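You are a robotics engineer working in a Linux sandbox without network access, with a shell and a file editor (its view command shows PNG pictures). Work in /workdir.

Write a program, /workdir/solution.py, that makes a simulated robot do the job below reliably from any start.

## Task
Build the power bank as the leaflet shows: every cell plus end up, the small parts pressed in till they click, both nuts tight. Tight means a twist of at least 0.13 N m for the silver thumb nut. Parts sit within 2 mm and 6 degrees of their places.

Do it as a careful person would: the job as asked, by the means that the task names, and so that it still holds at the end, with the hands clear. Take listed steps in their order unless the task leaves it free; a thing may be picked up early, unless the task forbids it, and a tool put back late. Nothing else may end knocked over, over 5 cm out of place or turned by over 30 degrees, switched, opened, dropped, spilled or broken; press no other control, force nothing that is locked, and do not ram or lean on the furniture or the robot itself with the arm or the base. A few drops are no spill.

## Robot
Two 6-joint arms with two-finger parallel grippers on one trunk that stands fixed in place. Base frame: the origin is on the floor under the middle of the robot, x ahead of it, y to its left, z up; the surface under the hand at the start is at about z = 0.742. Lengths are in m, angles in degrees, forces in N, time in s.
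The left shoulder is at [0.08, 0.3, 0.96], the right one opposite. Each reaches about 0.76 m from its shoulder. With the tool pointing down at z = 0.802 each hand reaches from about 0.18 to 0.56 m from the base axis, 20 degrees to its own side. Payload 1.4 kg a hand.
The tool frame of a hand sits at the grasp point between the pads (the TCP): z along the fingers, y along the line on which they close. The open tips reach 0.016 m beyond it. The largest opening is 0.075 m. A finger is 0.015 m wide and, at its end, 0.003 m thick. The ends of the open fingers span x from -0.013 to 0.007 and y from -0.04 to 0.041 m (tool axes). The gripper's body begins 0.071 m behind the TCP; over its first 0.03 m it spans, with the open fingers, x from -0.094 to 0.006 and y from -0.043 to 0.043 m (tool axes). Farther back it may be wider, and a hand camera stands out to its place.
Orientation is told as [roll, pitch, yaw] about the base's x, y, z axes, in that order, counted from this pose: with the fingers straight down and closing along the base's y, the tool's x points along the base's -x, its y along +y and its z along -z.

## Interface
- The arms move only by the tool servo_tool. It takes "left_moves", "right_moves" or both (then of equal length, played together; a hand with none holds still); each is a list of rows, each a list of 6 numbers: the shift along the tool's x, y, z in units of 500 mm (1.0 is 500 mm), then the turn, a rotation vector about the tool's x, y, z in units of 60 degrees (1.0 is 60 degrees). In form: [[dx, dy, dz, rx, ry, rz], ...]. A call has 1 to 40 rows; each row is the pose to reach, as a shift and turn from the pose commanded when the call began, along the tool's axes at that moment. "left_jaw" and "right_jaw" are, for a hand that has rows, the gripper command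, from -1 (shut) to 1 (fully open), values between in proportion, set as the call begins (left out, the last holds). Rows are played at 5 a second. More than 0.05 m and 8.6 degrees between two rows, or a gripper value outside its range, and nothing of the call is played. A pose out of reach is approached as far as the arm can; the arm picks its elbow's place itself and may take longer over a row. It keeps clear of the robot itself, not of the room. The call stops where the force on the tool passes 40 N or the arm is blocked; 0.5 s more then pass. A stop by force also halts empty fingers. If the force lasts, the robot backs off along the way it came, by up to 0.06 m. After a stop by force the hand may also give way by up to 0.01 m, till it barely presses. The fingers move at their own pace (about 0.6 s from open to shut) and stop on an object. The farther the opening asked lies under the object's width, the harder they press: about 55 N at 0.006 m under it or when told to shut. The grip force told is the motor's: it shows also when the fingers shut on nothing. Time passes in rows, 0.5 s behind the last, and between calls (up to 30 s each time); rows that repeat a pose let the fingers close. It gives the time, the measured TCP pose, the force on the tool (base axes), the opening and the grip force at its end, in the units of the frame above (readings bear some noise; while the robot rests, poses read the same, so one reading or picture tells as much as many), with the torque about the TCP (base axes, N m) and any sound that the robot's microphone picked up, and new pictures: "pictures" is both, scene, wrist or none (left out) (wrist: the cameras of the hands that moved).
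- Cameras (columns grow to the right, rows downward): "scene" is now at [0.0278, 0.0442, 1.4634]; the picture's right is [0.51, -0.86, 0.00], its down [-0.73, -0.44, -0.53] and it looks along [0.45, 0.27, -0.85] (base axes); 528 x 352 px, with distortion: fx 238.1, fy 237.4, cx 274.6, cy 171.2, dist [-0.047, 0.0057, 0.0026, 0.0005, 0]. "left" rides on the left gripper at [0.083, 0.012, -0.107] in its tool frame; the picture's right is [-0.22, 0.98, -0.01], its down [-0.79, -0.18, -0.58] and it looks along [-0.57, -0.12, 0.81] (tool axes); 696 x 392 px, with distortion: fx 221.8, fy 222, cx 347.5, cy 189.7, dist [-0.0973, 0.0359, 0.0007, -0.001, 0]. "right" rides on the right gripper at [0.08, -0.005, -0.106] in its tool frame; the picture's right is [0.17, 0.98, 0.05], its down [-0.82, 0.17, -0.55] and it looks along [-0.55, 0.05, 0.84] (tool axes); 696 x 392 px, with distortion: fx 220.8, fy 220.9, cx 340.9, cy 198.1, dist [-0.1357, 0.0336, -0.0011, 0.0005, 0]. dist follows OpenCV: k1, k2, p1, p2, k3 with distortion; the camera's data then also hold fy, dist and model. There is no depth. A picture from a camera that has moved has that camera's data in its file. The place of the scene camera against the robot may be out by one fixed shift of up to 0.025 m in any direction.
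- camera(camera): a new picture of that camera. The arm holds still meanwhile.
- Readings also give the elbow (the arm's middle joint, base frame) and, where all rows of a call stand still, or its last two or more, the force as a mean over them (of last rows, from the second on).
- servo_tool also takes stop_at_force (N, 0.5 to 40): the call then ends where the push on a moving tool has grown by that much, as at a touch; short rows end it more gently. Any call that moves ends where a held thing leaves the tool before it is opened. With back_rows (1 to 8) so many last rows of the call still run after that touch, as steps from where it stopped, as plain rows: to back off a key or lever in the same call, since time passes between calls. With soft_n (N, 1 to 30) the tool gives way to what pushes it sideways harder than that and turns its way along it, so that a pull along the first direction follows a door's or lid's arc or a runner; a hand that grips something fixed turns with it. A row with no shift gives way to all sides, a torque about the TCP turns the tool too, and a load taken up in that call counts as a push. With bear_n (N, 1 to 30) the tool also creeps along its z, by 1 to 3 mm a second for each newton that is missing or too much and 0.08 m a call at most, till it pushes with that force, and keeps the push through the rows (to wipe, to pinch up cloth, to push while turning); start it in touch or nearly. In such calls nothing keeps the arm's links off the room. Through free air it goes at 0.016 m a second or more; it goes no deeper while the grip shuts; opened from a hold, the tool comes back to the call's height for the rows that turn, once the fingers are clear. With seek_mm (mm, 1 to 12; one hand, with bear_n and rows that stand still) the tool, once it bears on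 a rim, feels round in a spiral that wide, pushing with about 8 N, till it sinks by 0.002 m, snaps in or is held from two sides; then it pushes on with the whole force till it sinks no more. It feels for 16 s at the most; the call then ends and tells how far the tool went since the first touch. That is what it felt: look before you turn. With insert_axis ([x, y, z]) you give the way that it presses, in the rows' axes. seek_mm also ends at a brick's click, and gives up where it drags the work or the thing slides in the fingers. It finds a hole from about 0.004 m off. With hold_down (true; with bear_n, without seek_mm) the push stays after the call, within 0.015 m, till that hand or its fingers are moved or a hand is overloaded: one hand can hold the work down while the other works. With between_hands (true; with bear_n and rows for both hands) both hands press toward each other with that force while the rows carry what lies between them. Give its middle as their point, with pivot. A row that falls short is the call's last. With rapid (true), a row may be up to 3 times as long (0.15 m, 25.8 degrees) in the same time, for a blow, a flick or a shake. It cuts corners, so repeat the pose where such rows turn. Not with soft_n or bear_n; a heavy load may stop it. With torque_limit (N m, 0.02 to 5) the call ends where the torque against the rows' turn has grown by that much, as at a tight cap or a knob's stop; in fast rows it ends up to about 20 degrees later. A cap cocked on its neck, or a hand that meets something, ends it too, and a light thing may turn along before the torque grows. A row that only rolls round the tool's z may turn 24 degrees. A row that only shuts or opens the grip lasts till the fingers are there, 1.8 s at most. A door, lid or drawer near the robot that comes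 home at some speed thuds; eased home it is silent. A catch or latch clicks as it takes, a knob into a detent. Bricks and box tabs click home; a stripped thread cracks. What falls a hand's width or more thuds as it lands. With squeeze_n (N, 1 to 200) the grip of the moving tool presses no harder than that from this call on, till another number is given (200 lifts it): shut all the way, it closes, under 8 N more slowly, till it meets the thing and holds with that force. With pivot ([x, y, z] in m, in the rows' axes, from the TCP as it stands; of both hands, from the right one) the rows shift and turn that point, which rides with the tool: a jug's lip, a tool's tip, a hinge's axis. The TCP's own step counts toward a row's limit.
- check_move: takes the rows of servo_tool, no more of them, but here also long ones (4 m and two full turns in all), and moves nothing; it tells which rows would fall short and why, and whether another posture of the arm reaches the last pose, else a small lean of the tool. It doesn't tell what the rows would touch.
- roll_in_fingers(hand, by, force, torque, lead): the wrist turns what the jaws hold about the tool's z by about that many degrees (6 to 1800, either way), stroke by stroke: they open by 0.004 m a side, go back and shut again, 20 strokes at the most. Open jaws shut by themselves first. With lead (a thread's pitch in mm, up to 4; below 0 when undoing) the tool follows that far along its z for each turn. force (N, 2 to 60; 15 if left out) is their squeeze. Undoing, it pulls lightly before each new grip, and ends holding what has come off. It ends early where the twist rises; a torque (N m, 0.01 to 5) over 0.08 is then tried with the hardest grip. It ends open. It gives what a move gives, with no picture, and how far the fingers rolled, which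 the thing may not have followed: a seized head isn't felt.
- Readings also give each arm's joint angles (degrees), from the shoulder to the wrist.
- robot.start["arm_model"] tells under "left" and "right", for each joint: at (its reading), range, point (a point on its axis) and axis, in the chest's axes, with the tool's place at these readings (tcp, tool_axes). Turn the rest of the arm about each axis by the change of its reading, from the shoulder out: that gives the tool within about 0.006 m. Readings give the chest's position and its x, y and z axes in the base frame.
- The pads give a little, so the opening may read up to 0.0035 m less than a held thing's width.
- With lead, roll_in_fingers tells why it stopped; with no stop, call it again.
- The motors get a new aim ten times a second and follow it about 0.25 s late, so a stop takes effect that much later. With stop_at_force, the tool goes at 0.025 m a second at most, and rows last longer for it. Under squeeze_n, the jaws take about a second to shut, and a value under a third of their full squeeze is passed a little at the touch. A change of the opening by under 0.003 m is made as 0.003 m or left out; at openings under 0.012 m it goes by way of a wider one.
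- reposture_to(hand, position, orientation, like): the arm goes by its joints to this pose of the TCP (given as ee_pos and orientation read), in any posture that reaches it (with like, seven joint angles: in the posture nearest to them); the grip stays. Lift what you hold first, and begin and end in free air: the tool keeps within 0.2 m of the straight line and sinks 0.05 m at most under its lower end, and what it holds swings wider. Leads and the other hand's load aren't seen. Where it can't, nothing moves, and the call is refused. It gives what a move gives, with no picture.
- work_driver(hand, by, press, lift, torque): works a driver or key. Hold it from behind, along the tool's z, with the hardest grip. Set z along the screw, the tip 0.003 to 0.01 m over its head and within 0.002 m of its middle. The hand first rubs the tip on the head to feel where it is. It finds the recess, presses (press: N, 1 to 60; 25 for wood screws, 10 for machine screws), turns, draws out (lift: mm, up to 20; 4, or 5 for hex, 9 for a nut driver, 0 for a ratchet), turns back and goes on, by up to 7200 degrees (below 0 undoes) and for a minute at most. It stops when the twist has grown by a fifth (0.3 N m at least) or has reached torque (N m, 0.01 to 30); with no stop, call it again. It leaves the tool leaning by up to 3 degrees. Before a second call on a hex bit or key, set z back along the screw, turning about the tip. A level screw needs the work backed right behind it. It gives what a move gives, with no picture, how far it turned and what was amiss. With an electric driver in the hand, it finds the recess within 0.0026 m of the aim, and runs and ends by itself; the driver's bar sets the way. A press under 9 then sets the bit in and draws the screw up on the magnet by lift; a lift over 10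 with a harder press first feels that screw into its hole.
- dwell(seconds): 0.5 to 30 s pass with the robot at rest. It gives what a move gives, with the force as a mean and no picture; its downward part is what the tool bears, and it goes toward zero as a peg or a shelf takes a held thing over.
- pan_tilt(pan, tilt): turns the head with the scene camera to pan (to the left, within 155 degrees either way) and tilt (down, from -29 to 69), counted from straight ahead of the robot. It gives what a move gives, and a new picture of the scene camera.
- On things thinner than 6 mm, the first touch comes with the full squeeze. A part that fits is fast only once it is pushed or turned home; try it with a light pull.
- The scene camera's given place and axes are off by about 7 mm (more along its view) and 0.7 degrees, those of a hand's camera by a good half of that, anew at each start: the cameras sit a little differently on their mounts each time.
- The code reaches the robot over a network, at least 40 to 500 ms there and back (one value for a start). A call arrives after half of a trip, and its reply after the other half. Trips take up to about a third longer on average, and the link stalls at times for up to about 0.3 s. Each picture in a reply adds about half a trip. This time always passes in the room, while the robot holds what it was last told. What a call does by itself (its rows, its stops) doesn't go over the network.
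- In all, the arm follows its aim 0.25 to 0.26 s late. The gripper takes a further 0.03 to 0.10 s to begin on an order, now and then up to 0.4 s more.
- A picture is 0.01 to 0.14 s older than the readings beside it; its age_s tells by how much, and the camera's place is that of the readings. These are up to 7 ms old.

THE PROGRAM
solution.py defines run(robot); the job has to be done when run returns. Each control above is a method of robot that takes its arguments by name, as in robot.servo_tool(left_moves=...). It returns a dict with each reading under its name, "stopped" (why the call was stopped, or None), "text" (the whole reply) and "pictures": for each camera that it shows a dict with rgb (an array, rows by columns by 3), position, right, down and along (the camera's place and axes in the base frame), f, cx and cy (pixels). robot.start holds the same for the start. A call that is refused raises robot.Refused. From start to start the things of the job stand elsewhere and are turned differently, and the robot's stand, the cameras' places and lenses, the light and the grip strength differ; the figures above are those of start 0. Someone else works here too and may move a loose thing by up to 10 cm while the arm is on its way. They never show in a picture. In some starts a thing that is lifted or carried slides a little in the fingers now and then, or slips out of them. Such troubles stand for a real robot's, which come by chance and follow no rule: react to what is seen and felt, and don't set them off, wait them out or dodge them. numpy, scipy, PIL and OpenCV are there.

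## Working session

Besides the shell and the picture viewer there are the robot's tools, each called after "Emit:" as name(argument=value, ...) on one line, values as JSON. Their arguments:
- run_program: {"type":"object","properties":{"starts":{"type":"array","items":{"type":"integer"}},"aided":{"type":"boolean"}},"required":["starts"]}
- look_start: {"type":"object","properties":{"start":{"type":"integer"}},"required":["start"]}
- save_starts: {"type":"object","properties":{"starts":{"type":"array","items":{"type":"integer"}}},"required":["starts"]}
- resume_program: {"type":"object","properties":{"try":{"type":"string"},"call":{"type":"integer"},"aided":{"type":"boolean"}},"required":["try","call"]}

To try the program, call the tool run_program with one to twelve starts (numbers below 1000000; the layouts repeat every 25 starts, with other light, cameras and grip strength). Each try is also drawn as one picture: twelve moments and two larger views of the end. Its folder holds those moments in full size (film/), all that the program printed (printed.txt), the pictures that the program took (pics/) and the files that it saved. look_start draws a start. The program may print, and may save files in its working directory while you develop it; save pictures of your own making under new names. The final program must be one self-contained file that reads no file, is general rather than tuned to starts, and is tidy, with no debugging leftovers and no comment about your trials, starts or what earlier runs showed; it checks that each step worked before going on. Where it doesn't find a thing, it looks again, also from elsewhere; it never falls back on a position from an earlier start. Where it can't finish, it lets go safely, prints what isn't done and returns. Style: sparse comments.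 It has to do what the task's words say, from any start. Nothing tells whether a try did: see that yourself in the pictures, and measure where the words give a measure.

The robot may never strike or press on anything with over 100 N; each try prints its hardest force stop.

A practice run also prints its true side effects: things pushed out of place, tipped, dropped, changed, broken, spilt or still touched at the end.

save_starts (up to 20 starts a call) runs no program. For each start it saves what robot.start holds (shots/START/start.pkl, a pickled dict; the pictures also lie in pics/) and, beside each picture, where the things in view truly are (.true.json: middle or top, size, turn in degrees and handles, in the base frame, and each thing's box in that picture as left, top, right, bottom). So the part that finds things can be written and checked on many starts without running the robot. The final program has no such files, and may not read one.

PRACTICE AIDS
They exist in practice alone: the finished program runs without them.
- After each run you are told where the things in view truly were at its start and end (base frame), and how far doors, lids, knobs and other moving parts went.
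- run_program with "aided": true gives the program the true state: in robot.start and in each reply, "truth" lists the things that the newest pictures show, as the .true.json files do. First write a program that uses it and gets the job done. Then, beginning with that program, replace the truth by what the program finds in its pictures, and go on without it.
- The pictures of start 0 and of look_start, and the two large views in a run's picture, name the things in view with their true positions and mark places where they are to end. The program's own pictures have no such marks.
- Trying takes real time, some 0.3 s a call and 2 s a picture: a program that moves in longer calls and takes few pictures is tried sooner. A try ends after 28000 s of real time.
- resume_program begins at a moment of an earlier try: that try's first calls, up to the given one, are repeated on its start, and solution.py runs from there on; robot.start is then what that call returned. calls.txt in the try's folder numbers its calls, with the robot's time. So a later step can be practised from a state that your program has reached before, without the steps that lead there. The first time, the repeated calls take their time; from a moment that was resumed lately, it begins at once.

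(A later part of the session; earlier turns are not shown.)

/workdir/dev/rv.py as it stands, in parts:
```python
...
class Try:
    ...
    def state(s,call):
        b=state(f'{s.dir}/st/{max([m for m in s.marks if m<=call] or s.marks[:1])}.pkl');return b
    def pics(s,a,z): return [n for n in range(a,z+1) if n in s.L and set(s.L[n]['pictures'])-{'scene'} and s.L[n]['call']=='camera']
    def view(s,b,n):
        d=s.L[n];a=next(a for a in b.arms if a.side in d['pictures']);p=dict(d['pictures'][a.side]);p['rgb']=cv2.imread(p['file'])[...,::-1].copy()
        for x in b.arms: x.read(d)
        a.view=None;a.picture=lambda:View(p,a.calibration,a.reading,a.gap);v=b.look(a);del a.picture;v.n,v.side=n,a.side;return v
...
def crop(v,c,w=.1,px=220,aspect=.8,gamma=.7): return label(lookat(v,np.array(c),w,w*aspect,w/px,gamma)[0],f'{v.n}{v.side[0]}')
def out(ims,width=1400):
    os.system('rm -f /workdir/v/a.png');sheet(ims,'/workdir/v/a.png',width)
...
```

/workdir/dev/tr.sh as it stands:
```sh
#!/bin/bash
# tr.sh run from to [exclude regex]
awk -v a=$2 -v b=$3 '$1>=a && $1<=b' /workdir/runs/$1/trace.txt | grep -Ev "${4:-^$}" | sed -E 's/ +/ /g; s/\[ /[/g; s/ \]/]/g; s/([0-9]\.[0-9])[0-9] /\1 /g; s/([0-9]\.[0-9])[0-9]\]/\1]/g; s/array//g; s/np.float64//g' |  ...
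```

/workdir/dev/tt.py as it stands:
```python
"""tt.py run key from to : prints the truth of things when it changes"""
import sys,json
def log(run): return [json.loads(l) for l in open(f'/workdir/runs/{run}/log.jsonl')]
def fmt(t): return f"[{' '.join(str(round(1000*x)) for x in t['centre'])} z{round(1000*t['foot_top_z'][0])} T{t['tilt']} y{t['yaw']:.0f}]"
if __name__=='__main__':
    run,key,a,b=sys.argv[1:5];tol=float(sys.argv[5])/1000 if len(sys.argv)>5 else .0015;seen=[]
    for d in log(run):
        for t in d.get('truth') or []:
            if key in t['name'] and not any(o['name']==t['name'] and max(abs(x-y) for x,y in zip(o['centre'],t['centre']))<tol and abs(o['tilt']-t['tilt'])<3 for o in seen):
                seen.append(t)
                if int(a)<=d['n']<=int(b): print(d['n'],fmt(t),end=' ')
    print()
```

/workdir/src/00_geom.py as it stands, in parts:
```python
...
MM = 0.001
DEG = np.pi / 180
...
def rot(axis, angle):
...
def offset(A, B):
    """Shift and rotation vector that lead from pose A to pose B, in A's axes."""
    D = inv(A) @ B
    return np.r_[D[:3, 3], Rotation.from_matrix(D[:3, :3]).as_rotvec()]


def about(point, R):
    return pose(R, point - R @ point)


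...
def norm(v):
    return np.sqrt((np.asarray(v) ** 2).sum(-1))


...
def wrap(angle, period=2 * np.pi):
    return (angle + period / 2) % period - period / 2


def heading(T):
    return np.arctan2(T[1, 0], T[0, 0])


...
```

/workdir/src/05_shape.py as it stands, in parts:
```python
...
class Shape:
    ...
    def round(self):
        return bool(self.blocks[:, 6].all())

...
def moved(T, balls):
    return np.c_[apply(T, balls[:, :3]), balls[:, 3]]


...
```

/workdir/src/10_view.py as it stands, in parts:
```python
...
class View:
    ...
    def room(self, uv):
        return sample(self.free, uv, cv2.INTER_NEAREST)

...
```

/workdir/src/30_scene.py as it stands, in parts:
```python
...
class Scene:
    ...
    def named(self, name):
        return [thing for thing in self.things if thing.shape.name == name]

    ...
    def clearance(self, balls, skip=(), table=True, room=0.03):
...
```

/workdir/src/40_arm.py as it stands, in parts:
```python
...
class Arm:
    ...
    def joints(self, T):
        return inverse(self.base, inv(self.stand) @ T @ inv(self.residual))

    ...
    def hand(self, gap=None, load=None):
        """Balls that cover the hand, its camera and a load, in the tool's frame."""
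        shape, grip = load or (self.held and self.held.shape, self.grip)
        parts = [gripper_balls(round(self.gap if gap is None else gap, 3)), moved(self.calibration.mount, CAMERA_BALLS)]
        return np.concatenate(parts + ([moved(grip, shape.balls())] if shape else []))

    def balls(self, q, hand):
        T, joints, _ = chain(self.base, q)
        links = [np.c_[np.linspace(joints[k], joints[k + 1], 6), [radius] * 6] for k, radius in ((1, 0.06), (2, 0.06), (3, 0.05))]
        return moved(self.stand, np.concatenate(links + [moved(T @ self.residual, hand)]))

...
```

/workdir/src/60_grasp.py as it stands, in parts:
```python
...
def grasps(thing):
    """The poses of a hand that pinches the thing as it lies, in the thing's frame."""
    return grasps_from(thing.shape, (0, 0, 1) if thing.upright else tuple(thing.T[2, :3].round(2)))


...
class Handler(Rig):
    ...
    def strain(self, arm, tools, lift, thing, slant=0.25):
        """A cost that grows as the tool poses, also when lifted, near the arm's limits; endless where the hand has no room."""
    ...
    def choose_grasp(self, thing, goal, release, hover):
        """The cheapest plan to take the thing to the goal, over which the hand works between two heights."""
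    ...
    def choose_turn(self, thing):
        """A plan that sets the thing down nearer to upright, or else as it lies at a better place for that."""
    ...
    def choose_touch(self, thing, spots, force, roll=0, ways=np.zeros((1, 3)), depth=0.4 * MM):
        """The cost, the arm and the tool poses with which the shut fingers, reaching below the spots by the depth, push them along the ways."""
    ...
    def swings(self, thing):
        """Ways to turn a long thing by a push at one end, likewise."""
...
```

View /workdir/v/a.png

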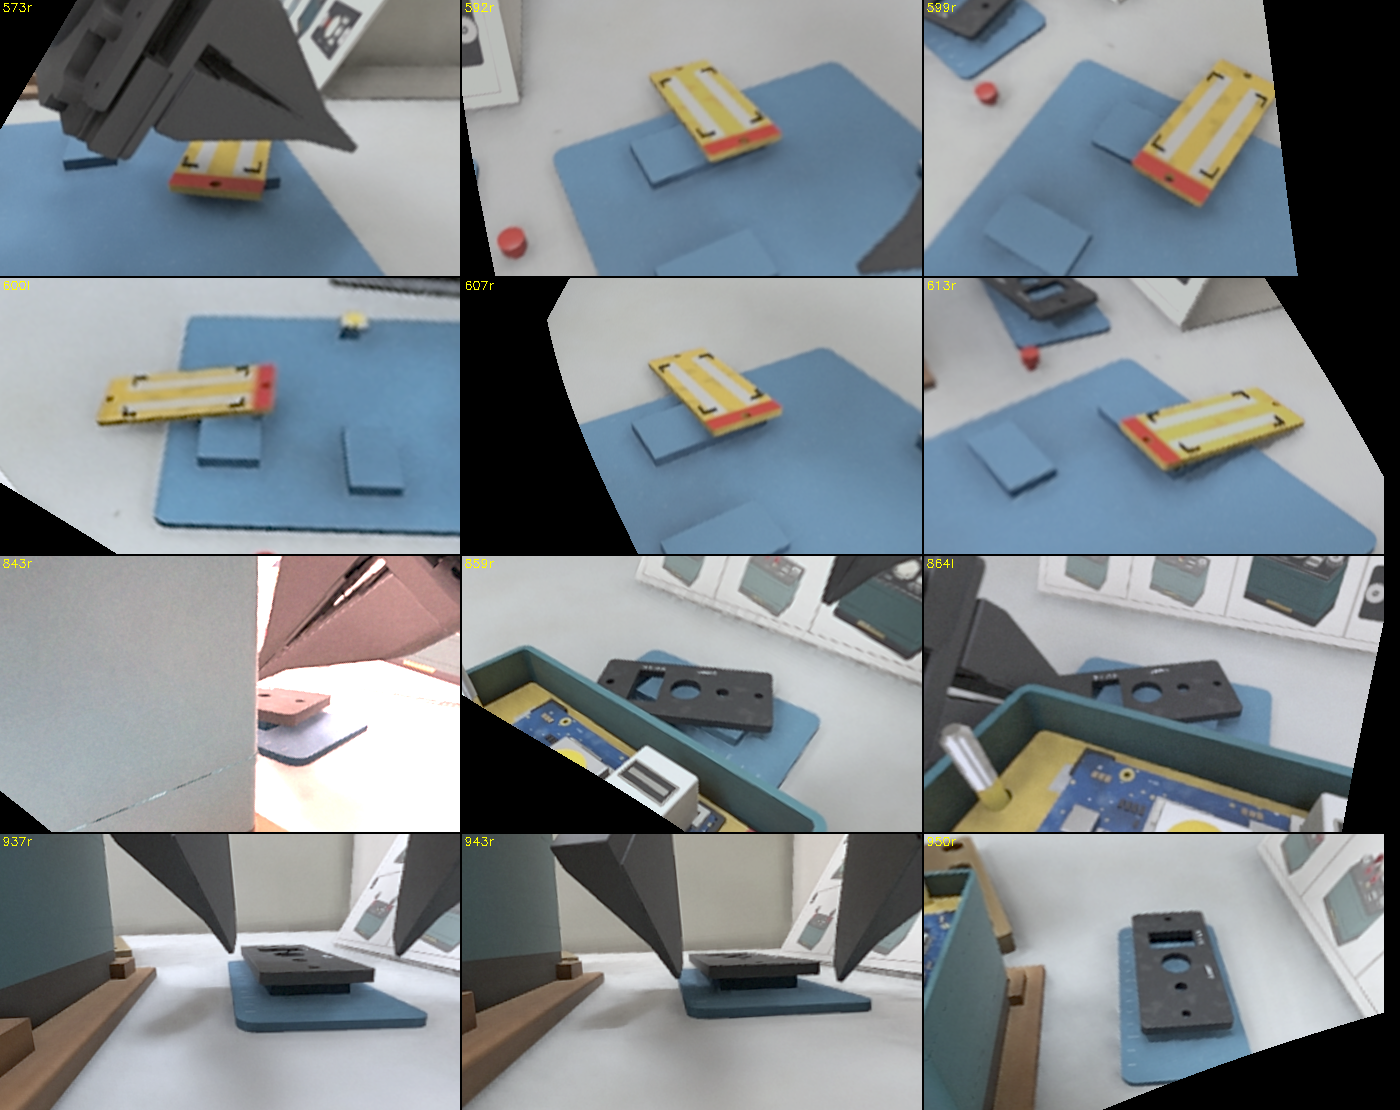

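```bash
cd /workdir && grep -n "def upright" -A4 src/*.py; dev/r <<'E'
from rv import *
def desc(p,b):
    if not p.arm: return 'none'
    T=p.thing.T@p.grasp.approach;q=p.arm.joints(T)
    return p.arm.side,round(p.cost,1),'x',round(p.grasp.T[0,3]/MM),'lean',round(np.arccos(-T[2,2])/DEG),'tw',round(norm(offset(p.grasp.T,p.grasp.approach)[3:])/DEG),(q/DEG).round(),round(float(p.arm.room(q))/DEG,1)
t=Try('055.429')
for call in (0,835):
    b=t.state(call);th=b.scene.named('top plate')[0];b.setbacks=0
    print(call,desc(b.choose_grasp(th,th.T,MM,MM),b))
    T0=th.T
    for a in (-55,-40,-25,-12,12,25,40,55,70):
        th.T=about(T0[:3,3],rot(2,a*DEG))@T0;print('  ',a,desc(b.choose_grasp(th,th.T,MM,MM),b))
t=Try('055.405')
for call in (613,662):
    b=t.state(call);th=b.scene.named('contact plate')[0];b.setbacks=0
    print(call,th.upright,th.T[2,:3],len(grasps(th)),desc(b.choose_grasp(th,th.T,MM,MM),b),desc(b.choose_turn(th),b))
    G=grasps(th);A=np.array([g.approach for g in G])
    for arm in b.arms:
        s=b.strain(arm,th.T@A,5*MM,th);r=arm.room(arm.joints(th.T@A));print(arm.side,np.isfinite(s).sum(),(r>0).sum(),r.max()/DEG)
        for k in np.argsort(s)[:4]:
            g=G[k];print('   ',round(s[k],1),round(g.T[0,3]/MM),round(b.clearance(arm,arm.joints(th.T@g.approach),arm.hand(g.opening,(None,None)),[th])/MM,1),(arm.joints(th.T@g.approach)/DEG).round())
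E
```

```text
src/05_shape.py:235:    def upright(self):
src/05_shape.py-236-        return self.T[2, 2] > 0.9
src/05_shape.py-237-
src/05_shape.py-238-    @property
src/05_shape.py-239-    def radius(self):
0 none
   -55 none
   -40 ('right', np.float64(3.9), 'x', -45, 'lean', 45, 'tw', 0, array([ 16.,  67.,  57.,  15., -19., -20.]), 17.2)
   -25 ('right', np.float64(6.7), 'x', -55, 'lean', 45, 'tw', 0, array([ 12.,  74.,  42.,  30., -31., -36.]), 9.9)
   -12 none
   12 none
   25 none
   40 none
   55 none
   70 none
835 none
   -55 none
   -40 none
   -25 ('right', np.float64(5.7), 'x', -55, 'lean', 45, 'tw', 0, array([ 12.,  74.,  42.,  30., -31., -36.]), 9.9)
   -12 none
   12 none
   25 none
   40 none
   55 none
   70 none
613 True [0.18 0.01 0.98] 4704 ('right', np.float64(8.1), 'x', 49, 'lean', 50, 'tw', 0, array([24., 82., 33., 16.,  6.,  5.]), 5.7) ('right', np.float64(8.7), 'x', 49, 'lean', 50, 'tw', 0, array([24., 82., 33., 16.,  6.,  5.]), 5.7)
left 0 8 9.925043402720489
    inf 4 3.7 [-33.  93.  14.  49. -25. 136.]
    inf -4 -6.4 [-18.  97.  14. 120.  28. -20.]
    inf 4 1.6 [-35.  93.  14.  58. -31. 122.]
    inf -4 -18.5 [-17.  97.  14. 117.  35. -30.]
right 2 52 18.081990315498427
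    1.3 50 5.4 [24. 82. 34. 15.  6.  5.]
    1.4 49 2.9 [24. 82. 33. 16.  6.  5.]
    inf 36 -34.7 [ 26.  98.  14. 148.  13. 174.]
    inf 51 -28.9 [ 18.  77.  53.  -7. -21.  -8.]
662 True [0.18 0.01 0.98] 4704 ('right', np.float64(8.2), 'x', 49, 'lean', 50, 'tw', 0, array([24., 82., 33., 16.,  6.,  5.]), 5.6) ('right', np.float64(8.8), 'x', 49, 'lean', 50, 'tw', 0, array([24., 82., 33., 16.,  6.,  5.]), 5.6)
left 0 7 9.571765864003973
    inf 4 3.8 [-33.  93.  14.  49. -25. 136.]
    inf -4 -6.5 [-18.  97.  14. 120.  28. -20.]
    inf 4 1.7 [-35.  93.  14.  58. -31. 122.]
    inf -4 -18.7 [-17.  97.  14. 116.  35. -30.]
right 2 51 18.019553178645296
    1.3 50 5.4 [24. 82. 34. 16.  6.  5.]
    1.4 49 2.9 [24. 82. 33. 16.  6.  5.]
    inf 36 -35.2 [ 26.  98.  14. 148.  13. 174.]
    inf 51 -28.9 [ 18.  77.  53.  -7. -21.  -8.]
```

```bash
cd /workdir && cat src/50_rig.py
```

```text
# ---------------------------------------------------------------- two arms in the room

class Rig:
    """Moves both arms clear of things and of each other, and looks with their cameras."""

    CRUISE, CHEST_EDGE = 0.135, (0.145, 0.965)
    # Bearing from the work, distance from the shoulder, lean, turn and height of the first looks.
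    SURVEY = [(55, 0.30, 5, 0, 0.93), (45, 0.46, 30, -20, 0.96), (22, 0.50, 25, -60, 0.92), (10, 0.42, -10, -95, 0.92),
              (20, 0.33, 0, 0, 0.98), (0, 0.36, 10, 50, 0.92), (-8, 0.46, 15, 85, 0.92), (-20, 0.45, 25, 35, 0.96),
              (0, 0.52, 40, 10, 0.925), (8, 0.40, 25, -10, 0.92)]

    def __init__(self, robot):
        self.robot, self.arms, self.scene = robot, [Arm(robot, side) for side in ("left", "right")], None
        self.arms[1].partner, self.arms[0].partner = self.arms
        self.lost, self.leads, self.unsure, self.focus, self.in_the_way = [], [], [], None, None

    def work_centre(self, ahead):
        """Roughly the middle of the work, which lies to the left of the large blue mat."""
        view = View(self.robot.camera(camera="scene")["pictures"]["scene"])
        tone = (view.rgb + 4.0) / np.median(view.rgb[100:250, 150:380] + 4.0, axis=(0, 1))
        v, u = np.nonzero((tone[..., 2] > 1.6 * tone[..., 0]) & (tone[..., 2] > 0.5))
        blue = view.on_level(np.c_[u, v], TABLE_GUESS)
        blue = blue[norm((blue - ahead)[:, :2]) < 0.45]
        if len(blue) < 300:
            return ahead
        mat = np.median(blue, axis=0)
        return mat + 0.2 * rot(2, 0.6 * np.arctan2(mat[1], mat[0]))[:, 1]

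    def survey(self, centre, take):
        """Views from high over the whole work, which both arms take in turn from their rests."""
        views = []
        for arm in self.arms:
            for place in self.SURVEY:
                arm.play([arm.aim_for(arm.beside(centre, *place))] * 3, gap=0.02)
                views.append(take(arm))
            arm.play([arm.aim_for(arm.rest)])
        return views

    def clearance(self, arm, q, hand, skip=()):
        balls = arm.balls(q, hand)
        from_chest = (norm(np.maximum(balls[6:, [0, 2]] - self.CHEST_EDGE, 0)) - balls[6:, 3]).min()
        return min(from_chest, self.scene.clearance(balls, (*skip, *(a.held for a in self.arms))))

    @staticmethod
    def distance_from(arm):
        """A function that tells how far sets of balls are from the arm."""
        theirs = arm.balls(arm.q, arm.hand())
        large, tree = theirs[theirs[:, 3] > 0.02], cKDTree(theirs[:, :3])

        def distance(points, radii):
            to_large = (cdist(points.reshape(-1, 3), large[:, :3]) - large[:, 3]).min(1).reshape(points.shape[:-1])
            return (np.minimum(to_large, tree.query(points, distance_upper_bound=0.13)[0] - 8 * MM) - radii).min(-1)

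        return distance

    def apart(self, arm, hand):
        """A function that tells how far the arm would be from the other one."""
        distance, few = self.distance_from(arm.partner), np.r_[hand[::4], hand[hand[:, 3] > 0.02]]

        def apart(q):
            balls = arm.balls(q, few)
            return distance(balls[:, :3], balls[:, 3])

        return apart

    def rise(self, arm, q, hand, skip=()):
        """A way up to the cruising height, as straight as reach and room allow."""
        path, wanted = [q], min(self.clearance(arm, q, hand, skip), 0.012)
        choices = sorted(itertools.product((1, 0.5), (0, 0.3, 0.7, 1.2, -0.5), (0, 0.6, -0.6), (0, 2, 4, -3)),
                         key=lambda c: 1 - c[0] + abs(c[1]) + 2 * abs(c[2]) + abs(c[3]) / 3)
        while len(path) < 25:
            T = arm.tool_at(path[-1])
            if (moved(T, hand) @ [0, 0, 1, -1]).min() > self.scene.level + self.CRUISE:
                break
            inward, step, best = unit((arm.base - T[:3, 3]) * [1, 1, 0]), min(4 + 2 * len(path), 20) * MM, (-9, None)
            side = np.cross(UP, inward)
            for up, back, aside, lean in choices:
                turn = about(T[:3, 3], cv2.Rodrigues(side * lean * step)[0])
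                q = arm.joints(shift(*step * (up * UP + back * inward + aside * side)) @ turn @ T)
                if arm.room(q) >= min(arm.room(path[-1]), 2 * DEG):
                    best = max(best, (self.clearance(arm, q, hand, skip), q), key=lambda item: item[0])
                    if best[0] > wanted - 0.5 * MM:
                        break
            if best[1] is None:
                best = wanted, path[-1] - 2 * step * SHOULDER_ONLY
            wanted = min(max(wanted, best[0] - 4 * MM), 0.012)
            path.append(best[1])
        return path

    def route(self, arm, goal, hand, skip, tight=False):
        """A free way for the arm, as the part that leaves the work and the rest, or None."""
        def between(a, b):
            return list(np.linspace(a, b, int(abs(b - a).max() / (2.4 * DEG)) + 2)[1:])

        def free(q):
            return (apart(q) > distance and (moved(arm.tool_at(q), hand) @ [0, 0, 1, -1]).min() > self.scene.level + 0.05
                    and self.clearance(arm, q, hand) > room)

        apart = self.apart(arm, hand)
        distance = min(0.045, apart(arm.q) - 2 * MM)
        up, down = (list(itertools.takewhile(lambda q: apart(q) > distance, self.rise(arm, q, balls, skip)))
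                    for q, balls in ((arm.q, arm.hand()), (goal, hand)))
        if not down or not up:
            return None
        room = min(0.02, self.clearance(arm, up[-1], hand) - 2 * MM) if goal is arm.rest else 8 * MM if tight else 0.02
        goals = [(q, down[:k][::-1]) for k, q in enumerate(down) if free(q)]
        tucked = [q + share * (arm.rest - q) * [0, 1, 1, 1, 1, 0] for q in (up[-1], down[-1]) for share in (0.2, 0.5, 1)]
        around = [q + RANDOM.normal(0, size * DEG, 6) for q in (up[-1], down[-1]) for size in np.linspace(4, 25, 15)]
        nodes = (goals or [(down[-1], down[:-1][::-1])]) + [(q, None) for q in tucked + around if arm.room(q) > 0 and free(q)]
        starts = [k for k, q in enumerate(up) if free(q)] or [len(up) - 1]
        queue, reached, order = [], set(), itertools.count()

        def expand(cost, first, path):
            for k, (q, _) in enumerate(nodes):
                total = cost + norm(q - (first + path)[-1])
                heapq.heappush(queue, (total + norm(q - goal), next(order), total, k, first, path))

        for k in starts:
            expand(norm(up[k] - up[0]), up[:k + 1], [])
        while queue:
            _, _, cost, k, first, path = heapq.heappop(queue)
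            steps = between((first + path)[-1], nodes[k][0])
            if k not in reached and all(map(free, steps[:-1])):
                if nodes[k][1] is not None:
                    return first[1:], path + steps + nodes[k][1]
                reached.add(k)
                expand(cost, first, path + steps)
        return None

    def travel(self, arm, goal, gap=None, skip=()):
        hand, other = arm.hand(gap), arm.partner
        way = self.route(arm, goal, hand, skip)
        if way is None and goal is not arm.rest:
            for mover in (other, arm)[::1 if self.route(other, other.rest, other.hand(), ()) else -1]:
                if way is None:
                    self.park(mover)
                    way = self.route(arm, goal, hand, skip)
            way = way or self.route(arm, goal, hand, skip, tight=True)
        if way is None:
            raise Trouble(f"the {arm.side} arm finds no free way")
        up, onward = way
        if up and gap is not None:
            self.follow(arm, arm.trail(up))
            up = []
        aims = arm.trail(up + onward)
        self.follow(arm, aims + aims[-1:], gap=gap)

    def follow(self, arm, aims, **options):
        arm.partner.view = None
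        stopped = arm.play(aims, **options)
        if arm.held and arm.gap < 0.6 * arm.width:
            thing, arm.held = arm.held, None
            thing.T = arm.tool @ arm.grip
            self.lose(thing, "slipped out of the fingers")
        if stopped:
            if "fell short" in stopped:
                self.in_the_way = arm if arm.partner.held else arm.partner
            raise Trouble(stopped)

    def lose(self, thing, how):
        self.scene.things.remove(thing)
        if not thing.dubious:
            self.leads += [(thing.shape.name, place) for place in (thing.middle, thing.origin) if place is not None]
        raise Trouble(f"the {thing} {how}")

    def make_room(self, arm, path):
        if min(map(self.apart(arm, arm.hand()), path)) < 0.04:
            self.park(arm.partner)

    def park(self, arm):
        self.travel(arm, arm.rest)

    def look(self, arm):
        """A placed view from where the arm stands; it also tells where the hand truly is."""
        if arm.view is None:
            view = arm.view = arm.picture()
            view.mask_hand(2)
            self.scene.landmarks.place(view)
            view.cov = view.cov + np.diag(np.repeat([0.05 * MM, 0.02 * DEG], 3) ** 2)
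            if self.focus and view.support < 40:
                anchor(view, self.focus, [thing for thing in self.scene.things if thing is not self.focus])
            arm.locate()
        if arm.held:
            arm.held.T = arm.tool @ arm.grip
        arm.view.hands = self.hand_planes(arm.partner)
        return arm.view

    @staticmethod
    def hand_planes(arm):
        camera = apply(arm.calibration.mount, corners((-0.024, -0.024, -0.04), (0.024, 0.07, 0))[[0, 2, 4, 6, 1, 3, 5, 7]])
        return hull_planes(apply(arm.tool, np.r_[hand_hulls(arm.gap), [camera]])) + [0, 0, 0, 0.5 * MM]

    def watch(self, arm, points, eyes=(), slopes=(25, 60), near=0.13, skip=()):
        """Brings the arm's camera to where it sees the points well, across the sight of the given eyes."""
        middle, lens, hand = points.mean(0), arm.lens, arm.hand()
        own = hull_planes(hand_hulls(arm.gap)) + [0, 0, 0, 8 * MM]
        solids = np.concatenate([self.hand_planes(arm.partner)] + [
            thing.shape.planes(thing.T) - [0, 0, 0, MM] for thing in self.scene.things
            if thing not in skip and norm(thing.middle - middle) < 0.15 + thing.radius])
        lean, turn, roll, distance, u, v = RANDOM.uniform((-15, -180, -25, near, 0.15, 0.12), (55, 180, 25, 0.4, 0.85, 0.85), (12000, 6)).T
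        R = tool_axes(turn * DEG, lean * DEG, roll * DEG)
        sights = apply(arm.calibration.mount, unit(lens.rays(np.c_[u, v] * lens.size)) * distance[:, None])
        tools = np.r_[[arm.tool], pose(R, middle - (R @ sights[..., None])[..., 0])]
        q, cameras = arm.joints(tools), tools @ arm.calibration.mount
        ways = cameras[:, :3, 3] - middle
        slope = np.arcsin(unit(ways)[:, 2]) / DEG
        worth = (arm.room(q) > 5 * DEG) * np.exp(-abs(slope - np.clip(slope, *slopes)) / 15) / np.maximum(norm(ways), near)
        for eye in eyes:
            worth *= norm(np.cross(unit(ways), unit(eye - middle)))
        worth *= (tools[:, 2, 3] > self.scene.level + 0.075) * np.where(np.arange(len(q)), 1, 1.5)
        best, apart, order = (0.0, None), self.apart(arm, hand), np.argsort(-worth)[:np.count_nonzero(worth)][:3000]
        few = np.r_[hand[::40], hand[hand[:, 3] > 0.02], [(*-HAND, 0.05)]]
        spots = apply(tools[order], few[:, :3])
        order = order[(self.distance_from(arm.partner)(spots, few[:, 3]) > 0.065 - 0.02 * (order == 0))
                      & ~self.scene.inside(spots - 0.02 * UP, None).any(-1)]
        for k in order[:500]:
            if worth[k] <= best[0]:
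                break
            uv, eye = lens.project(apply(inv(cameras[k]), points)), cameras[k, :3, 3]
            seen = (abs(uv / lens.size - 0.5) < 0.45).all(1) & ~hidden(eye, points, solids)
            seen &= ~hidden(arm.calibration.mount[:3, 3], apply(inv(tools[k]), points), own)
            if (worth[k] * seen.mean() > best[0] and self.clearance(arm, q[k], hand) > 0.025 - 0.01 * (k == 0)
                    and apart(q[k]) > 0.06 - 0.015 * (k == 0)):
                best = worth[k] * seen.mean(), k
        if best[1] is None:
            return False
        if best[1]:
            self.travel(arm, q[best[1]])
        return True
```

```bash
cd /workdir && dev/r <<'E'
from rv import *
t=Try('055.429')
for call in (0,835):
    b=t.state(call);th=b.scene.named('top plate')[0];b.setbacks=0;T0=th.T
    for cost,poses,touch in b.swings(th):
        a=round(wrap(heading(poses[-1])-heading(T0))/DEG)
        if a not in(-25,-40): continue
        rooms=[b.scene.clearance(moved(T,th.shape.balls()),[th,*b.scene.risers],False) for T in (T0,*poses)]
        c,arm,tools=b.choose_touch(th,roll=110,**touch)
        print(call,a,round(cost,1),touch['spots'][0]/MM,round(min(rooms)/MM,1),round(c,1),arm and (arm.side,(arm.joints(tools[0])/DEG).round()))
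    print([(x.shape.name,x.T[:3,3]/MM,x.T[:3,2]) for x in b.scene.boards])
E
cat src/40_arm.py | sed -n 1,150p
```

```text
0 -25 8.3 [649.77 -11.82 760.44] 30.0 inf None
0 -25 1.3 [ 709.56 -115.21  760.77] 29.1 4.2 ('right', array([ 15.,  75.,  48.,  15., -14., -81.]))
0 -40 9.1 [649.77 -11.82 760.44] 27.6 inf None
0 -40 2.1 [ 709.56 -115.21  760.77] 16.8 5.4 ('right', array([10., 85., 28., 31., -9., 99.]))
[('leaflet', array([ 843.28, -163.22,  861.16]), array([-0.82,  0.27,  0.5 ])), ('wall', array([550.27, -81.27, 753.36]), array([-0., -0.,  1.]))]
835 -25 8.3 [649.77 -11.82 760.44] 30.0 inf None
835 -25 1.3 [ 709.56 -115.21  760.77] 29.1 inf None
835 -40 9.1 [649.77 -11.82 760.44] 27.6 inf None
835 -40 2.1 [ 709.56 -115.21  760.77] 16.8 inf None
[('leaflet', array([ 843.28, -163.22,  861.16]), array([-0.82,  0.27,  0.5 ])), ('wall', array([550.27, -81.27, 753.36]), array([-0., -0.,  1.]))]


# ---------------------------------------------------------------- moving an arm

SHOULDER_ONLY, WRIST_ONLY = np.eye(6)[1], np.arange(6) > 2


class Arm:
    """An arm driven joint by joint. Its angles are true ones, unless they are called readings."""

    STICTION = DEG * np.array([0.4, 1.0, -0.9, 0.65, 0.6, 0.55])
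    DRAG = DEG * np.array([0.25, 0.8, 0.52, 0.47, 0.46, 0.42])
    STIFFNESS = np.array([75, 70, 70, 15, 10, 10])

    def __init__(self, robot, side):
        self.robot, self.side, self.outward = robot, side, 1 if side == "left" else -1
        self.base = np.array([0.06, 0.3 * self.outward, 0.96])
        self.read(robot.start)
        self.command, self.aim = self.read_pose, self.reading
        self.calibration = Calibration(self.base, inv(self.read_pose) @ camera_pose(robot.start["pictures"][side]))
        self.lens = Lens(robot.start["pictures"][side])
        self.bias, self.residual = DEG * np.array([0, -0.25, 0, 0, 0, 0]), np.eye(4)
        self.held, self.grip, self.width, self.heard, self.view = None, None, 0.0, "", None
        self.rest, self.partner, self.sure_grip = self.reading, None, None

    def read(self, reply):
        angles, s = DEG * np.array(reply[self.side + "_joint angles"]), -self.outward
        self.reading = (angles[[0, 1, 3, 4, 5, 6]] - [0, 0, 0, 0, np.pi / 2, 0]) * [s, 1, 1, 1, s, s]
        R = Rotation.from_euler("xyz", reply[self.side + "_orientation"], degrees=True).as_matrix()
        self.read_pose = pose(R * [-1, 1, -1], reply[self.side + "_ee_pos"])
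        self.gap = reply[self.side + "_finger_gap"]
        self.force, self.torque = np.array(reply[self.side + "_force"]), np.array(reply[self.side + "_ft_torque"])

    @property
    def clicked(self):
        return "snap" in self.heard or "click" in self.heard

    @property
    def q(self):
        return self.reading + self.calibration.error(self.reading)

    @property
    def tool(self):
        return self.tool_at(self.q)

    @property
    def stand(self):
        return shift(*self.calibration.drift(self.reading)) @ self.calibration.stand

    def locate(self):
        self.residual = inv(self.stand @ forward(self.base, self.q)) @ self.view.tool

    def tool_at(self, q):
        return self.stand @ forward(self.base, q) @ self.residual

    def joints(self, T):
        return inverse(self.base, inv(self.stand) @ T @ inv(self.residual))

    def way(self, tools):
        """Joint angles for poses that the tool is to pass without a look, allowing for its drift."""
        drift = self.calibration.drift
        return self.joints(pose(p=drift(self.reading) - drift(self.reading + self.joints(tools) - self.q)) @ tools)

    def beside(self, centre, aside=55, distance=0.245, lean=10, turn=0, z=1.0):
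        """The joints for a pose whose bearing lies outward of the centre's; left to itself, the pose of rest."""
        s = self.outward
        bearing = s * min(s * np.arctan2(*(centre - self.base)[1::-1]) + aside * DEG, (55 if distance < 0.25 else 40) * DEG)
        place = (*(self.base + distance * rot(2, bearing)[:, 0])[:2], z)
        return self.joints(pose(tool_axes(bearing + s * turn * DEG, lean * DEG), place))

    def room(self, q):
        return np.minimum(joint_room(q), joint_room(q - self.calibration.values[:6]))

    def aim_for(self, q):
        return q - self.calibration.error(q - self.calibration.values[:6]) + self.bias

    def line(self, T, step=6 * MM):
        """Joint angles along a straight way of the tool."""
        move = offset(self.tool, T)
        count = int(max(norm(move[:3]), 0.15 * norm(move[3:])) / step) + 1
        return self.joints(self.tool @ nudges(np.linspace(0 * move, move, count + 1)[1:]))

    def towards(self, T):
        """The small joint step that brings the tool to the pose, damped where the arm is stretched."""
        weights = np.repeat([1, 0.15], 3)
        J = jacobian(self.base, self.q) * weights[:, None]
        error = (offset(self.tool, T).reshape(2, 3) @ self.tool[:3, :3].T).ravel() * weights
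        return np.linalg.solve(J.T @ J + 0.025 ** 2 * np.eye(6), J.T @ error)

    def wrist_step(self, miss):
        """The small step of the wrist that best cancels the miss, a function of the joints."""
        q = self.q
        J = np.array([(miss(q + step) - miss(q)) * 1000 for step in np.diag(WRIST_ONLY) / 1000]).T
        return np.linalg.solve(J.T @ J + 1e-4 * np.eye(6), -J.T @ miss(q))

    def swung(self, q, height):
        """The joints after the shoulder alone has raised the tool."""
        return q + SHOULDER_ONLY * height / jacobian(self.base, q)[2, 1]

    def yielding(self, q, point, force):
        """How far the aims must lie beyond the joints to exert the force at the point."""
        return force @ jacobian(self.base, q, point)[:3] / self.STIFFNESS

    def hand(self, gap=None, load=None):
        """Balls that cover the hand, its camera and a load, in the tool's frame."""
        shape, grip = load or (self.held and self.held.shape, self.grip)
        parts = [gripper_balls(round(self.gap if gap is None else gap, 3)), moved(self.calibration.mount, CAMERA_BALLS)]
        return np.concatenate(parts + ([moved(grip, shape.balls())] if shape else []))

    def balls(self, q, hand):
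        T, joints, _ = chain(self.base, q)
        links = [np.c_[np.linspace(joints[k], joints[k + 1], 6), [radius] * 6] for k, radius in ((1, 0.06), (2, 0.06), (3, 0.05))]
        return moved(self.stand, np.concatenate(links + [moved(T @ self.residual, hand)]))

    def play(self, aims, gap=None, **options):
        """Sends the motors through the given aims; returns why that was cut short, if it was."""
        steps, self.view = [(self.aim, self.command)], None
        for aim in aims:
            start, move = steps[-1][0], offset(steps[-1][1], forward(self.base, aim))
            count = int(max(norm(move[:3]) / 0.028, norm(move[3:]) / (8 * DEG), abs(aim - start)[:5].max() / (4 * DEG))) + 1
            steps += [(a, forward(self.base, a)) for a in np.linspace(start, aim, count + 1)[1:]]
        if gap is not None:
            options[self.side + "_jaw"] = float(np.clip(gap / 0.0375 - 1, -1, 1))
        for k in range(1, len(steps), 40):
            rows = [(offset(self.command, T) / np.repeat([0.5, 60 * DEG], 3)).tolist() for _, T in steps[k:k + 40]]
            reply = self.robot.servo_tool(**{self.side + "_moves": rows}, **options)
            self.aim, self.command = steps[k:k + 40][-1]
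            self.read(reply)
            self.heard += str(reply.get("heard") or "")
            if reply["stopped"] or "out of reach" in reply["text"]:
                trace("STOP", reply["stopped"], reply["text"].partition("out of reach")[2][:150])
                self.let_up(reply)
                return reply["stopped"] or f"the {self.side} arm fell short"
        return None

    def let_up(self, reply):
        """Commands the pose that is read, so that the command is known again."""
        for arm in (self, self.partner)[:2 if reply["stopped"] else 1]:
            arm.read(reply)
            arm.aim, arm.command = arm.reading, arm.read_pose
        with contextlib.suppress(self.robot.Refused):
            self.read(self.robot.reposture_to(hand=self.side, position=reply[self.side + "_ee_pos"],
                                              orientation=reply[self.side + "_orientation"],
                                              like=reply[self.side + "_joint angles"]))

    def trail(self, path):
        """Aims that lead the joints along the path in spite of their friction."""
        path = np.array([self.q, *path])
        leads = self.DRAG * np.tanh((path[1:] - path[np.maximum(np.arange(len(path) - 1) - 4, 0)]) / (0.3 * DEG))
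        return [self.aim_for(q) - self.bias / 2 + lead for q, lead in zip(path[1:], leads)]
```

```bash
cd /workdir && W=120 dev/tr.sh 055_start434 1574 1720 "trim|ADV|miss|gauge|seen|sunk"; python dev/tt.py 055_start434 "button" 0 1720 6; echo; W=120 dev/tr.sh 055_start410 1260 1400 "trim|miss|gauge|seen|sunk|lies";  python dev/tt.py 055_start410 "nut" 0 1400 15; W=120 dev/tr.sh 055_start410 0 70 "trim|miss|gauge|seen|sunk|lies"
```

```text
1576 plan button [568.1 -155.0 756.3] None inf None
1576 shunt button right 5.9 [420. -120. 761.3] -1.0
1586 gap 11.5 12.0
1601 lies button [(177, 54, 50), (178, 53, 48), (2, 45, 39), (68, 37, 20), (177, 54, 49), (177, 56, 52), (4, 47, 42)]
1601 review button [424.0 -124.5 754.3] -1 0.54
1601 plan button [424.0 -124.5 754.3] None inf None
1601 shunt button left 7.5 [336.6 154.2 755.9] -0.17
1611 gap 11.5 12.0
1629 lies button [(88, 40, 26), (90, 39, 24), (86, 36, 21), (2, 27, 11), (95, 42, 28), (95, 40, 26), (90, 39, 24)]
1629 review button [333.3 165.5 750.8] 0 0.4
1629 plan button [333.3 165.5 750.8] None inf None
1629 shunt button left 5.1 [181.0 -159.4 748.3] 0.98
1641 gap 11.5 12.0
1659 lies button [(1, 27, 9), (1, 27, 9), (68, 22, 0), (89, 21, 0), (16, 26, 8), (4, 27, 9), (70, 26, 4)]
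1659 review button [177.4 -154.0 754.0] 1 0.27
1659 TROUBLE the button was not what it seemed 
1668 lies button [(1, 20, 0), (2, 20, 0), (67, 19, 0), (90, 17, 0), (5, 22, 3), (5, 22, 3), (61, 10, 0)]
1668 found [(button, -10)]
1668 lies button [(1, 20, 0), (91, 18, 0), (179, 16, 0), (66, 16, 0), (4, 22, 3), (96, 17, 0), (171, 17, 0)]
1668 found [(button, -10)]
1714 lies button [(1, 23, 5), (1, 22, 3), (68, 24, 2), (89, 23, 1), (5, 25, 8), (7, 25, 8), (76, 27, 6)]
1714 lies button [(90, 23, 1), (90, 19, 0), (67, 18, 0), (67, 18, 0), (99, 22, 0), (84, 17, 0), (66, 13, 0)]
1714 found [(button, 20), (button, 0)]
1714 lies button [(90, 25, 4), (1, 22, 4), (67, 25, 3), (1, 22, 3), (85, 24, 2), (5, 24, 7), (71, 25, 4)]
1714 lies button [(91, 22, 0), (90, 19, 0), (90, 15, 0), (67, 14, 0), (98, 22, 0), (86, 17, 0), (90, 16, 0)]
1714 found [(button, 19), (button, 2)]
1715 END 5516
1715 [195 -147 756 z749 T0 y-113] 

1260 twist 0.0 [0. 0. 13. 16. 16. 18. 17. 16. 22. 23.] 17
1263 ADV 15 nut t 3446 cpu 246
1308 found [(nut, 34), (nut, 27)]
1308 found [(nut, 34), (nut, 29)]
1308 ADV 15 nut t 3529 cpu 278
1315 review button [492.2 -102.2 749.8] 0 0.01
1315 TROUBLE the button was not what it seemed 
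1315 ADV 15 nut t 3584 cpu 279
1324 review nut [409.0 -299.8 742.4] 1 0.36
1324 ADV 15 nut t 3623 cpu 282
1335 found [(button, 52)]
1335 ADV 15 nut t 3675 cpu 286
1343 review button [548.4 -182.7 746.6] 0 0.45
1343 ADV 15 nut t 3707 cpu 289
1343 plan nut [409.0 -299.8 742.4] right 2.0 40
1364 gap 17.7 18.9
1365 ADV 15 nut t 3759 cpu 291
1384 depth [-4.5 3.6 -0.9 0.8 -0.3 0.0] [-1.2 -0.6 2.3] thread
1386 depth [-5.4 1.2 -0.2 0.2 -0.0 0.2] [-0.3 -0.6 -1.5] thread
0 [516 -128 755 z749 T0 y11] 0 [428 -281 751 z745 T0 y-145] 1088 [505 151 860 z853 T2 y85] 1239 [508 153 845 z839 T0 y98] 1368 [533 -12 869 z861 T8 y179] 1369 [520 61 862 z855 T3 y171] 1389 [522 61 851 z845 T0 y162] 
45 refine 439 5127 [0.2 1.2] 50
45 refine 388 2314 [0.2 0.6] 12
45 refine 473 5904 [0.2 1.3] 101
45 refine 441 2564 [0.2 0.5] 28
45 refine 1023 8644 [0.2 0.8] 128
45 refine 1000 6240 [0.2 0.4] 81
45 holder ((0.7), holder in jig, 0.0)
45 found [(rack, 48)]
45 found [(pink cell, 55), (pink cell, 54), (pink cell, 51), (pink cell, 41)]
45 found [(green cell, 58), (green cell, 57), (green cell, 54), (green cell, 53)]
45 found [(sleeve, 52)]
45 found [(contact plate, 63)]
45 found [(top plate, 64), (top plate, 34)]
45 found [(charge board, 45), (charge board, 6)]
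45 found [(lamp chip, 62)]
45 found [(button, 47)]
45 found [(dome, 46), (dome, 24)]
45 found [(port block, 55), (port block, 21)]
45 found [(nut, 53), (nut, 42), (nut, 23)]
45 ADV 0 pink cell t 70 cpu 71
53 review nut [503.1 -149.7 746.4] 1 0.66
53 ADV 0 pink cell t 136 cpu 74
63 review nut [408.7 -300.2 743.1] 1 0.33
63 TROUBLE the nut was not what it seemed 
63 ADV 0 pink cell t 187 cpu 77
63 plan pink cell [533.2 252.6 772.5] left 0.8 25
69 gap 15.8 17.0
70 ADV 0 pink cell t 205 cpu 78
```

```bash
cd /workdir && W=110 dev/tr.sh 055_start432 830 1066 "trim|miss|gauge|seen|lies"; W=110 dev/tr.sh 055_start410 215 470 "trim|miss|gauge|seen|lies|plan|ADV"
```

```text
830 driven 1.3 1.3 1.1
834 inspect sleeve [-0.3 -0.1 -0.1 -0.0 0.5 -0.4] [62, 56, 44] 0.6 0
834 ADV 12 sleeve t 2011 cpu 159
834 ADV 13 top plate t 2011 cpu 159
834 plan top plate [639.9 24.4 743.1] left 6.7 45
838 STOP None , approached as far as the arm can: row 19 (row 19: the arm is stretched; short by 0.015 m and 1
839 TROUBLE the left arm fell short 
839 ADV 13 top plate t 2026 cpu 159
840 ADV 13 top plate t 2034 cpu 160
840 plan top plate [640.0 24.7 743.2] left 7.9 45
858 sunk [-0.5 1.1 -0.0]
861 gap 51.6 51.8
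862 ADV 13 top plate t 2076 cpu 160
883 depth [-0.2 0.4 -0.4 0.4 -0.1 0.0] [0.3 -0.4 0.9] stir
886 depth [1.9 -1.6 -0.8 0.2 -0.3 -0.2] [-0.9 0.1 0.2] stir
893 depth [0.5 0.4 -0.2 0.3 0.0 -0.0] [-1.1 0.1 2.2] stir
897 depth [1.6 0.5 -0.4 0.0 -0.6 -0.2] [-0.4 1.1 1.1] stir
908 depth [0.3 -0.8 -0.5 -0.1 -0.1 0.0] [-1.6 0.6 1.] stir
912 depth [2.7 0.8 0.3 0.2 -0.4 -0.4] [-2.6 -0.2 0.2] stir
925 depth [0.5 0.1 -0.1 -0.1 -0.5 -0.1] [-4.1 1. 2.] stir
929 depth [2.5 4.0 1.1 0.6 -1.2 -0.2] [-2.5 1. 1.5] stir
942 depth [0.1 1.0 0.0 0.3 0.2 -0.2] [-3.5 0. 1.7] stir
946 depth [1.2 -0.2 -0.3 -0.3 -0.3 -0.2] [0.8 0.2 0.7] stir
955 depth [-0.3 -0.5 -0.9 -0.1 -0.1 -0.2] [-2.2 0.9 1.9] stir
959 depth [1.9 1.6 0.5 0.2 -0.8 -0.3] [-3.8 1.2 1.9] stir
979 depth [0.3 0.2 0.5 0.1 -0.7 -0.1] [-2.8 0.7 3.1] stir
983 depth [0.1 0.0 -4.2 -0.7 -0.8 0.0] [-5. 0.5 1.5] stir
986 press 5 [-0.1 -0.4 5.1] 
987 press 10 [2. 1.1 10.7] 
990 driven 0.7 6.4 0.9
999 depth [-0.0 0.2 0.1 0.4 0.4 -0.2] [-3.5 0.4 2.2] stir
1003 depth [2.4 1.6 -0.2 0.5 0.2 -0.3] [2.7 -0.8 0.] stir
1012 ADV 13 top plate t 2485 cpu 169
1021 review top plate [640.3 24.4 743.1] 1 0.71
1021 ADV 13 top plate t 2523 cpu 172
1021 plan top plate [640.3 24.4 743.1] left 3.9 45
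1038 sunk [0.5 0.7 0.1]
1041 gap 51.2 51.8
1042 ADV 13 top plate t 2572 cpu 173
1056 depth [0.1 0.8 -0.5 0.3 -0.1 -0.0] [-0.9 0.3 0.9] stir
1059 depth [-0.7 -1.1 -4.2 -0.1 0.0 -0.2] [-2.4 0.4 -1.2] stir
1062 driven 0.7 0.7 0.5
1066 inspect top plate [0.6 -0.4 0.7 -0.1 -0.1 -0.5] [64, 59, 50] 0.6 0
1066 ADV 13 top plate t 2623 cpu 175
1066 ADV 14 nut t 2623 cpu 175
1066 plan nut [318.3 29.3 734.3] left 1.3 20
215 inspect pink cell [-1.2 -0.4 -0.3 -0.1 0.8 0.5] [65, 27, 28] 0.6 0
222 gap 16.0 17.0
236 depth [0.5 0.3 -2.9 0.2 0.1 -0.2] [-3.6 1.6 -0.1] stir
254 depth [0.6 0.4 0.3 0.4 0.0 -0.3] [-0.3 -0.6 0.5] stir
257 depth [-0.8 2.3 -1.2 0.6 0.1 -0.1] [1.4 -1.3 -0.7] stir
274 depth [-0.1 -0.1 -0.9 -0.1 0.0 0.1] [-1.7 0.7 0.] stir
278 depth [-0.3 3.7 -3.4 0.8 0.3 -0.1] [0. -0.4 0.1] stir
290 depth [1.4 0.6 -1.3 0.5 -0.2 -0.1] [-0.3 -0.3 1.9] stir
294 depth [-0.0 1.4 -1.5 0.8 0.5 -0.2] [0.7 0.1 0.8] stir
303 depth [-0.7 0.6 -1.1 0.0 0.1 0.0] [-0.3 0.3 1.2] stir
307 depth [-0.3 5.4 -2.6 1.1 0.4 0.2] [-1. 1.1 -0.1] stir
319 depth [0.7 -0.3 -0.7 0.3 0.0 -0.3] [1.3 -0.7 1.] stir
323 depth [0.1 2.4 -2.2 0.8 0.5 -0.3] [0.6 0.4 1.] stir
326 press 5 [1. -0.8 4.8] 
327 press 10 [-1.1 -0.1 9.5] 
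332 driven 9.1 16.7 5.0
349 depth [-0.1 0.5 -0.4 -0.0 0.0 -0.1] [-3.1 2.1 1.4] stir
353 depth [-0.5 1.0 -0.7 0.1 0.2 0.0] [-1.3 2.1 1.1] stir
371 depth [-0.1 -0.2 -2.8 -0.3 0.1 0.1] [1.3 -1.2 0.9] stir
374 press 5 [0.7 -0.8 3.4] 
375 press 10 [-1.6 1.9 11.6] 
378 driven 4.0 13.9 0.8
382 inspect green cell [9.2 0.3 11.2 -12.8 4.1 2.4] [12, 9, 15] 0.1 0
385 inspect green cell [4.0 -0.9 14.5 3.7 5.6 -0.6] [7, 9, 10] 0.1 0
396 found [(green cell, 9)]
396 found [(nut, 30), (nut, 19)]
396 found [(green cell, 52)]
396 found [(nut, 35), (nut, 21)]
402 review green cell [491.1 160.6 761.0] -1 0.63
407 polarity 0.0
415 review nut [606.1 224.9 762.5] 1 0.13
415 TROUBLE the nut was not what it seemed 
421 gap 16.0 17.0
433 depth [0.1 -0.7 -1.5 -0.1 0.0 -0.1] [-0.9 1.4 -0.6] stir
436 depth [-0.8 0.7 -1.3 0.3 0.1 -0.2] [-1.2 -0.3 -0.3] stir
443 depth [-1.5 1.3 -5.4 0.6 0.0 -0.2] [-0.3 0.5 -0.7] stir
456 depth [0.5 1.0 -4.5 0.3 -0.2 0.1] [-1.5 1. -0.2] stir
462 inspect green cell [-0.7 0.5 -0.1 0.3 0.7 -0.4] [69, 31, 41] 0.6 0
```

```bash
cd /workdir && grep -n "def free_spots" -A22 src/30_scene.py; grep -n "def map_table" -A22 src/30_scene.py; grep -n "def is_real" -A14 src/30_scene.py;  grep -n "def nearness" -A8 src/30_scene.py; dev/r <<'E'
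from rv import *
t=Try('055.434');b=t.state(1655);th=b.scene.named('button')[0];c=th.middle
ims=[]
for n in t.pics(1641,1668):
    v=t.view(b,n);ims.append(crop(v,c,.12,230));print(n,round(v.support),round(norm(v.eye-c),2),end='; ')
out(ims)
E
```

```text
172:    def free_spots(self, thing):
173-        """Places on the bare table and on the risers where the thing may be set down."""
174-        room = max(thing.shape.bounds()[1, :2]) * 0.8
175-        cells = np.argwhere(self.bare[::8, ::8] > room) * 8 * Mosaic.PITCH
176-        places = [(*(self.AREA[0] + cell[::-1]), self.level) for cell in cells]
177-        places = [p for p in places if self.clearance(np.array([[*p, 0]]) + [0, 0, 0.01, 0], [thing], False, 1) > room + 0.015]
178-        places += [riser.T[:3, 3] for riser in self.risers if min(riser.radius / thing.radius, 1) > 0.3
179-                   and self.clearance(moved(riser.T, np.zeros((1, 4))), [thing, riser], False, 1) > 0.02]
180-        return pose(p=np.reshape(places, (-1, 3)))
181-
182-    def map_table(self, mosaic):
183-        """Notes the bare table about the work, the risers, and where unknown things lie."""
184-        table, mat = (mosaic.share(colour, np.array([[0, 0, self.level]])) for colour in ("table", "mat"))
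185-        bare = (table > 0.6).astype(np.uint8)
186-        cells = [(thing.corners[:, :2] - self.AREA[0]) / mosaic.PITCH for thing in self.things]
187-        known = cv2.fillConvexPoly(0 * bare, cv2.convexHull(np.concatenate(cells).astype(np.int32)), 1)
188-        known = cv2.distanceTransform(1 - known, cv2.DIST_L2, 3) * mosaic.PITCH < 0.1
189-        self.bare = cv2.distanceTransform(bare * known, cv2.DIST_L2, 3) * mosaic.PITCH
190-        self.risers = [Thing(Shape("riser").solid(-9, 0, *1.15 * thing.shape.bounds()[1, :2] / MM), thing.T)
191-                       for thing in self.things if thing.T[2, 3] > self.level + 7 * MM and thing.shape.name in ON_RISERS]
192-        points = mosaic.grid[::4, ::4][cv2.blur(table + mat, (5, 5))[::4, ::4] < 0.25]
193-        points = np.c_[points, np.full(len(points), self.level + 0.01)]
194-        self.note_clutter(points[apply(inv(self.holder.T), points)[:, 0] > 0.25])
182:    def map_table(self, mosaic):
183-        """Notes the bare table about the work, the risers, and where unknown things lie."""
184-        table, mat = (mosaic.share(colour, np.array([[0, 0, self.level]])) for colour in ("table", "mat"))
185-        bare = (table > 0.6).astype(np.uint8)
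186-        cells = [(thing.corners[:, :2] - self.AREA[0]) / mosaic.PITCH for thing in self.things]
187-        known = cv2.fillConvexPoly(0 * bare, cv2.convexHull(np.concatenate(cells).astype(np.int32)), 1)
188-        known = cv2.distanceTransform(1 - known, cv2.DIST_L2, 3) * mosaic.PITCH < 0.1
189-        self.bare = cv2.distanceTransform(bare * known, cv2.DIST_L2, 3) * mosaic.PITCH
190-        self.risers = [Thing(Shape("riser").solid(-9, 0, *1.15 * thing.shape.bounds()[1, :2] / MM), thing.T)
191-                       for thing in self.things if thing.T[2, 3] > self.level + 7 * MM and thing.shape.name in ON_RISERS]
192-        points = mosaic.grid[::4, ::4][cv2.blur(table + mat, (5, 5))[::4, ::4] < 0.25]
193-        points = np.c_[points, np.full(len(points), self.level + 0.01)]
194-        self.note_clutter(points[apply(inv(self.holder.T), points)[:, 0] > 0.25])
195-
196-    def note_clutter(self, points):
197-        self.clutter = cKDTree(points[np.min([t.shape.distance(t.T, points) for t in self.things], axis=0) > 0.03])
198-
199-    def track(self, base, views, **options):
200-        """Finds a part of the stack anew, farther afield if it is not about where it was, and moves the rest with it."""
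201-        before, others = base.T, [thing for thing in self.things if thing is not base]
202-        fit([base.doubt(0.7, 0.1, 0.01, 0.7)], views, others, **options)
203-        if base.agreement < 0.5:
204-            rival = Thing(base.shape, before).doubt(10, 0.1, 0.01, 7)
217:    def is_real(self, thing):
218-        """Whether the thing rests on something, and is neither a picture on a leaflet nor one that is known already."""
219-        lift = -thing.reach(-UP) - self.level
220-        return ((lift < 16 * MM or self.clearance(moved(thing.T, thing.shape.balls()), [thing, *self.boards], False) < 6 * MM)
221-                and all(board.shape.distance(board.T, thing.middle - (0.05 if thing.small and lift > 3 * MM else 0.028) * board.T[:3, 2])
222-                        > -0.025 for board in self.boards)
223-                and all(norm(t.middle - thing.middle) > 0.01 for t in self.named(thing.shape.name) if t is not thing))
224-
225-    def is_free(self, thing):
226-        """Whether the thing is clear of all that is known, and neither on nor under a loose part."""
227-        room = max(min(np.subtract(*thing.shape.bounds()[::-1])) / 2 - 3 * MM, MM)
228-        column = thing.middle + np.arange(-20, 21, 2)[:, None] * MM * UP
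229-        return self.is_real(thing) and all(
230-            other.shape.distance(other.T, column if other in self.loose() else thing.middle).min() > room
231-            and norm(other.middle - thing.middle) > 8 * MM for other in self.things if other is not thing)
275:    def nearness(self, thing):
276-        """Less than one for a pale thing far from the work, where much else looks like it."""
277-        return np.interp(norm(thing.middle - self.holder.middle), (0.38, 0.55), (1, 0.5 if thing.shape.plainness < 1 else 0.9))
278-
279-    def credit(self, thing):
280-        """Less than one where such a thing is unlikely, or has been looked for in vain."""
281-        in_vain = sum(other.shape is thing.shape and norm(other.middle - thing.middle) < 0.02 for other in self.mistaken)
282-        return self.nearness(thing) * 0.85 ** in_vain
283-
1642 4 0.38; 1647 0 0.15; 1649 0 0.15; 1653 18 0.24; 1656 7 0.36; 1659 37 0.34; 1661 34 0.38; 1665 84 0.4; 1668 67 0.36; 
```

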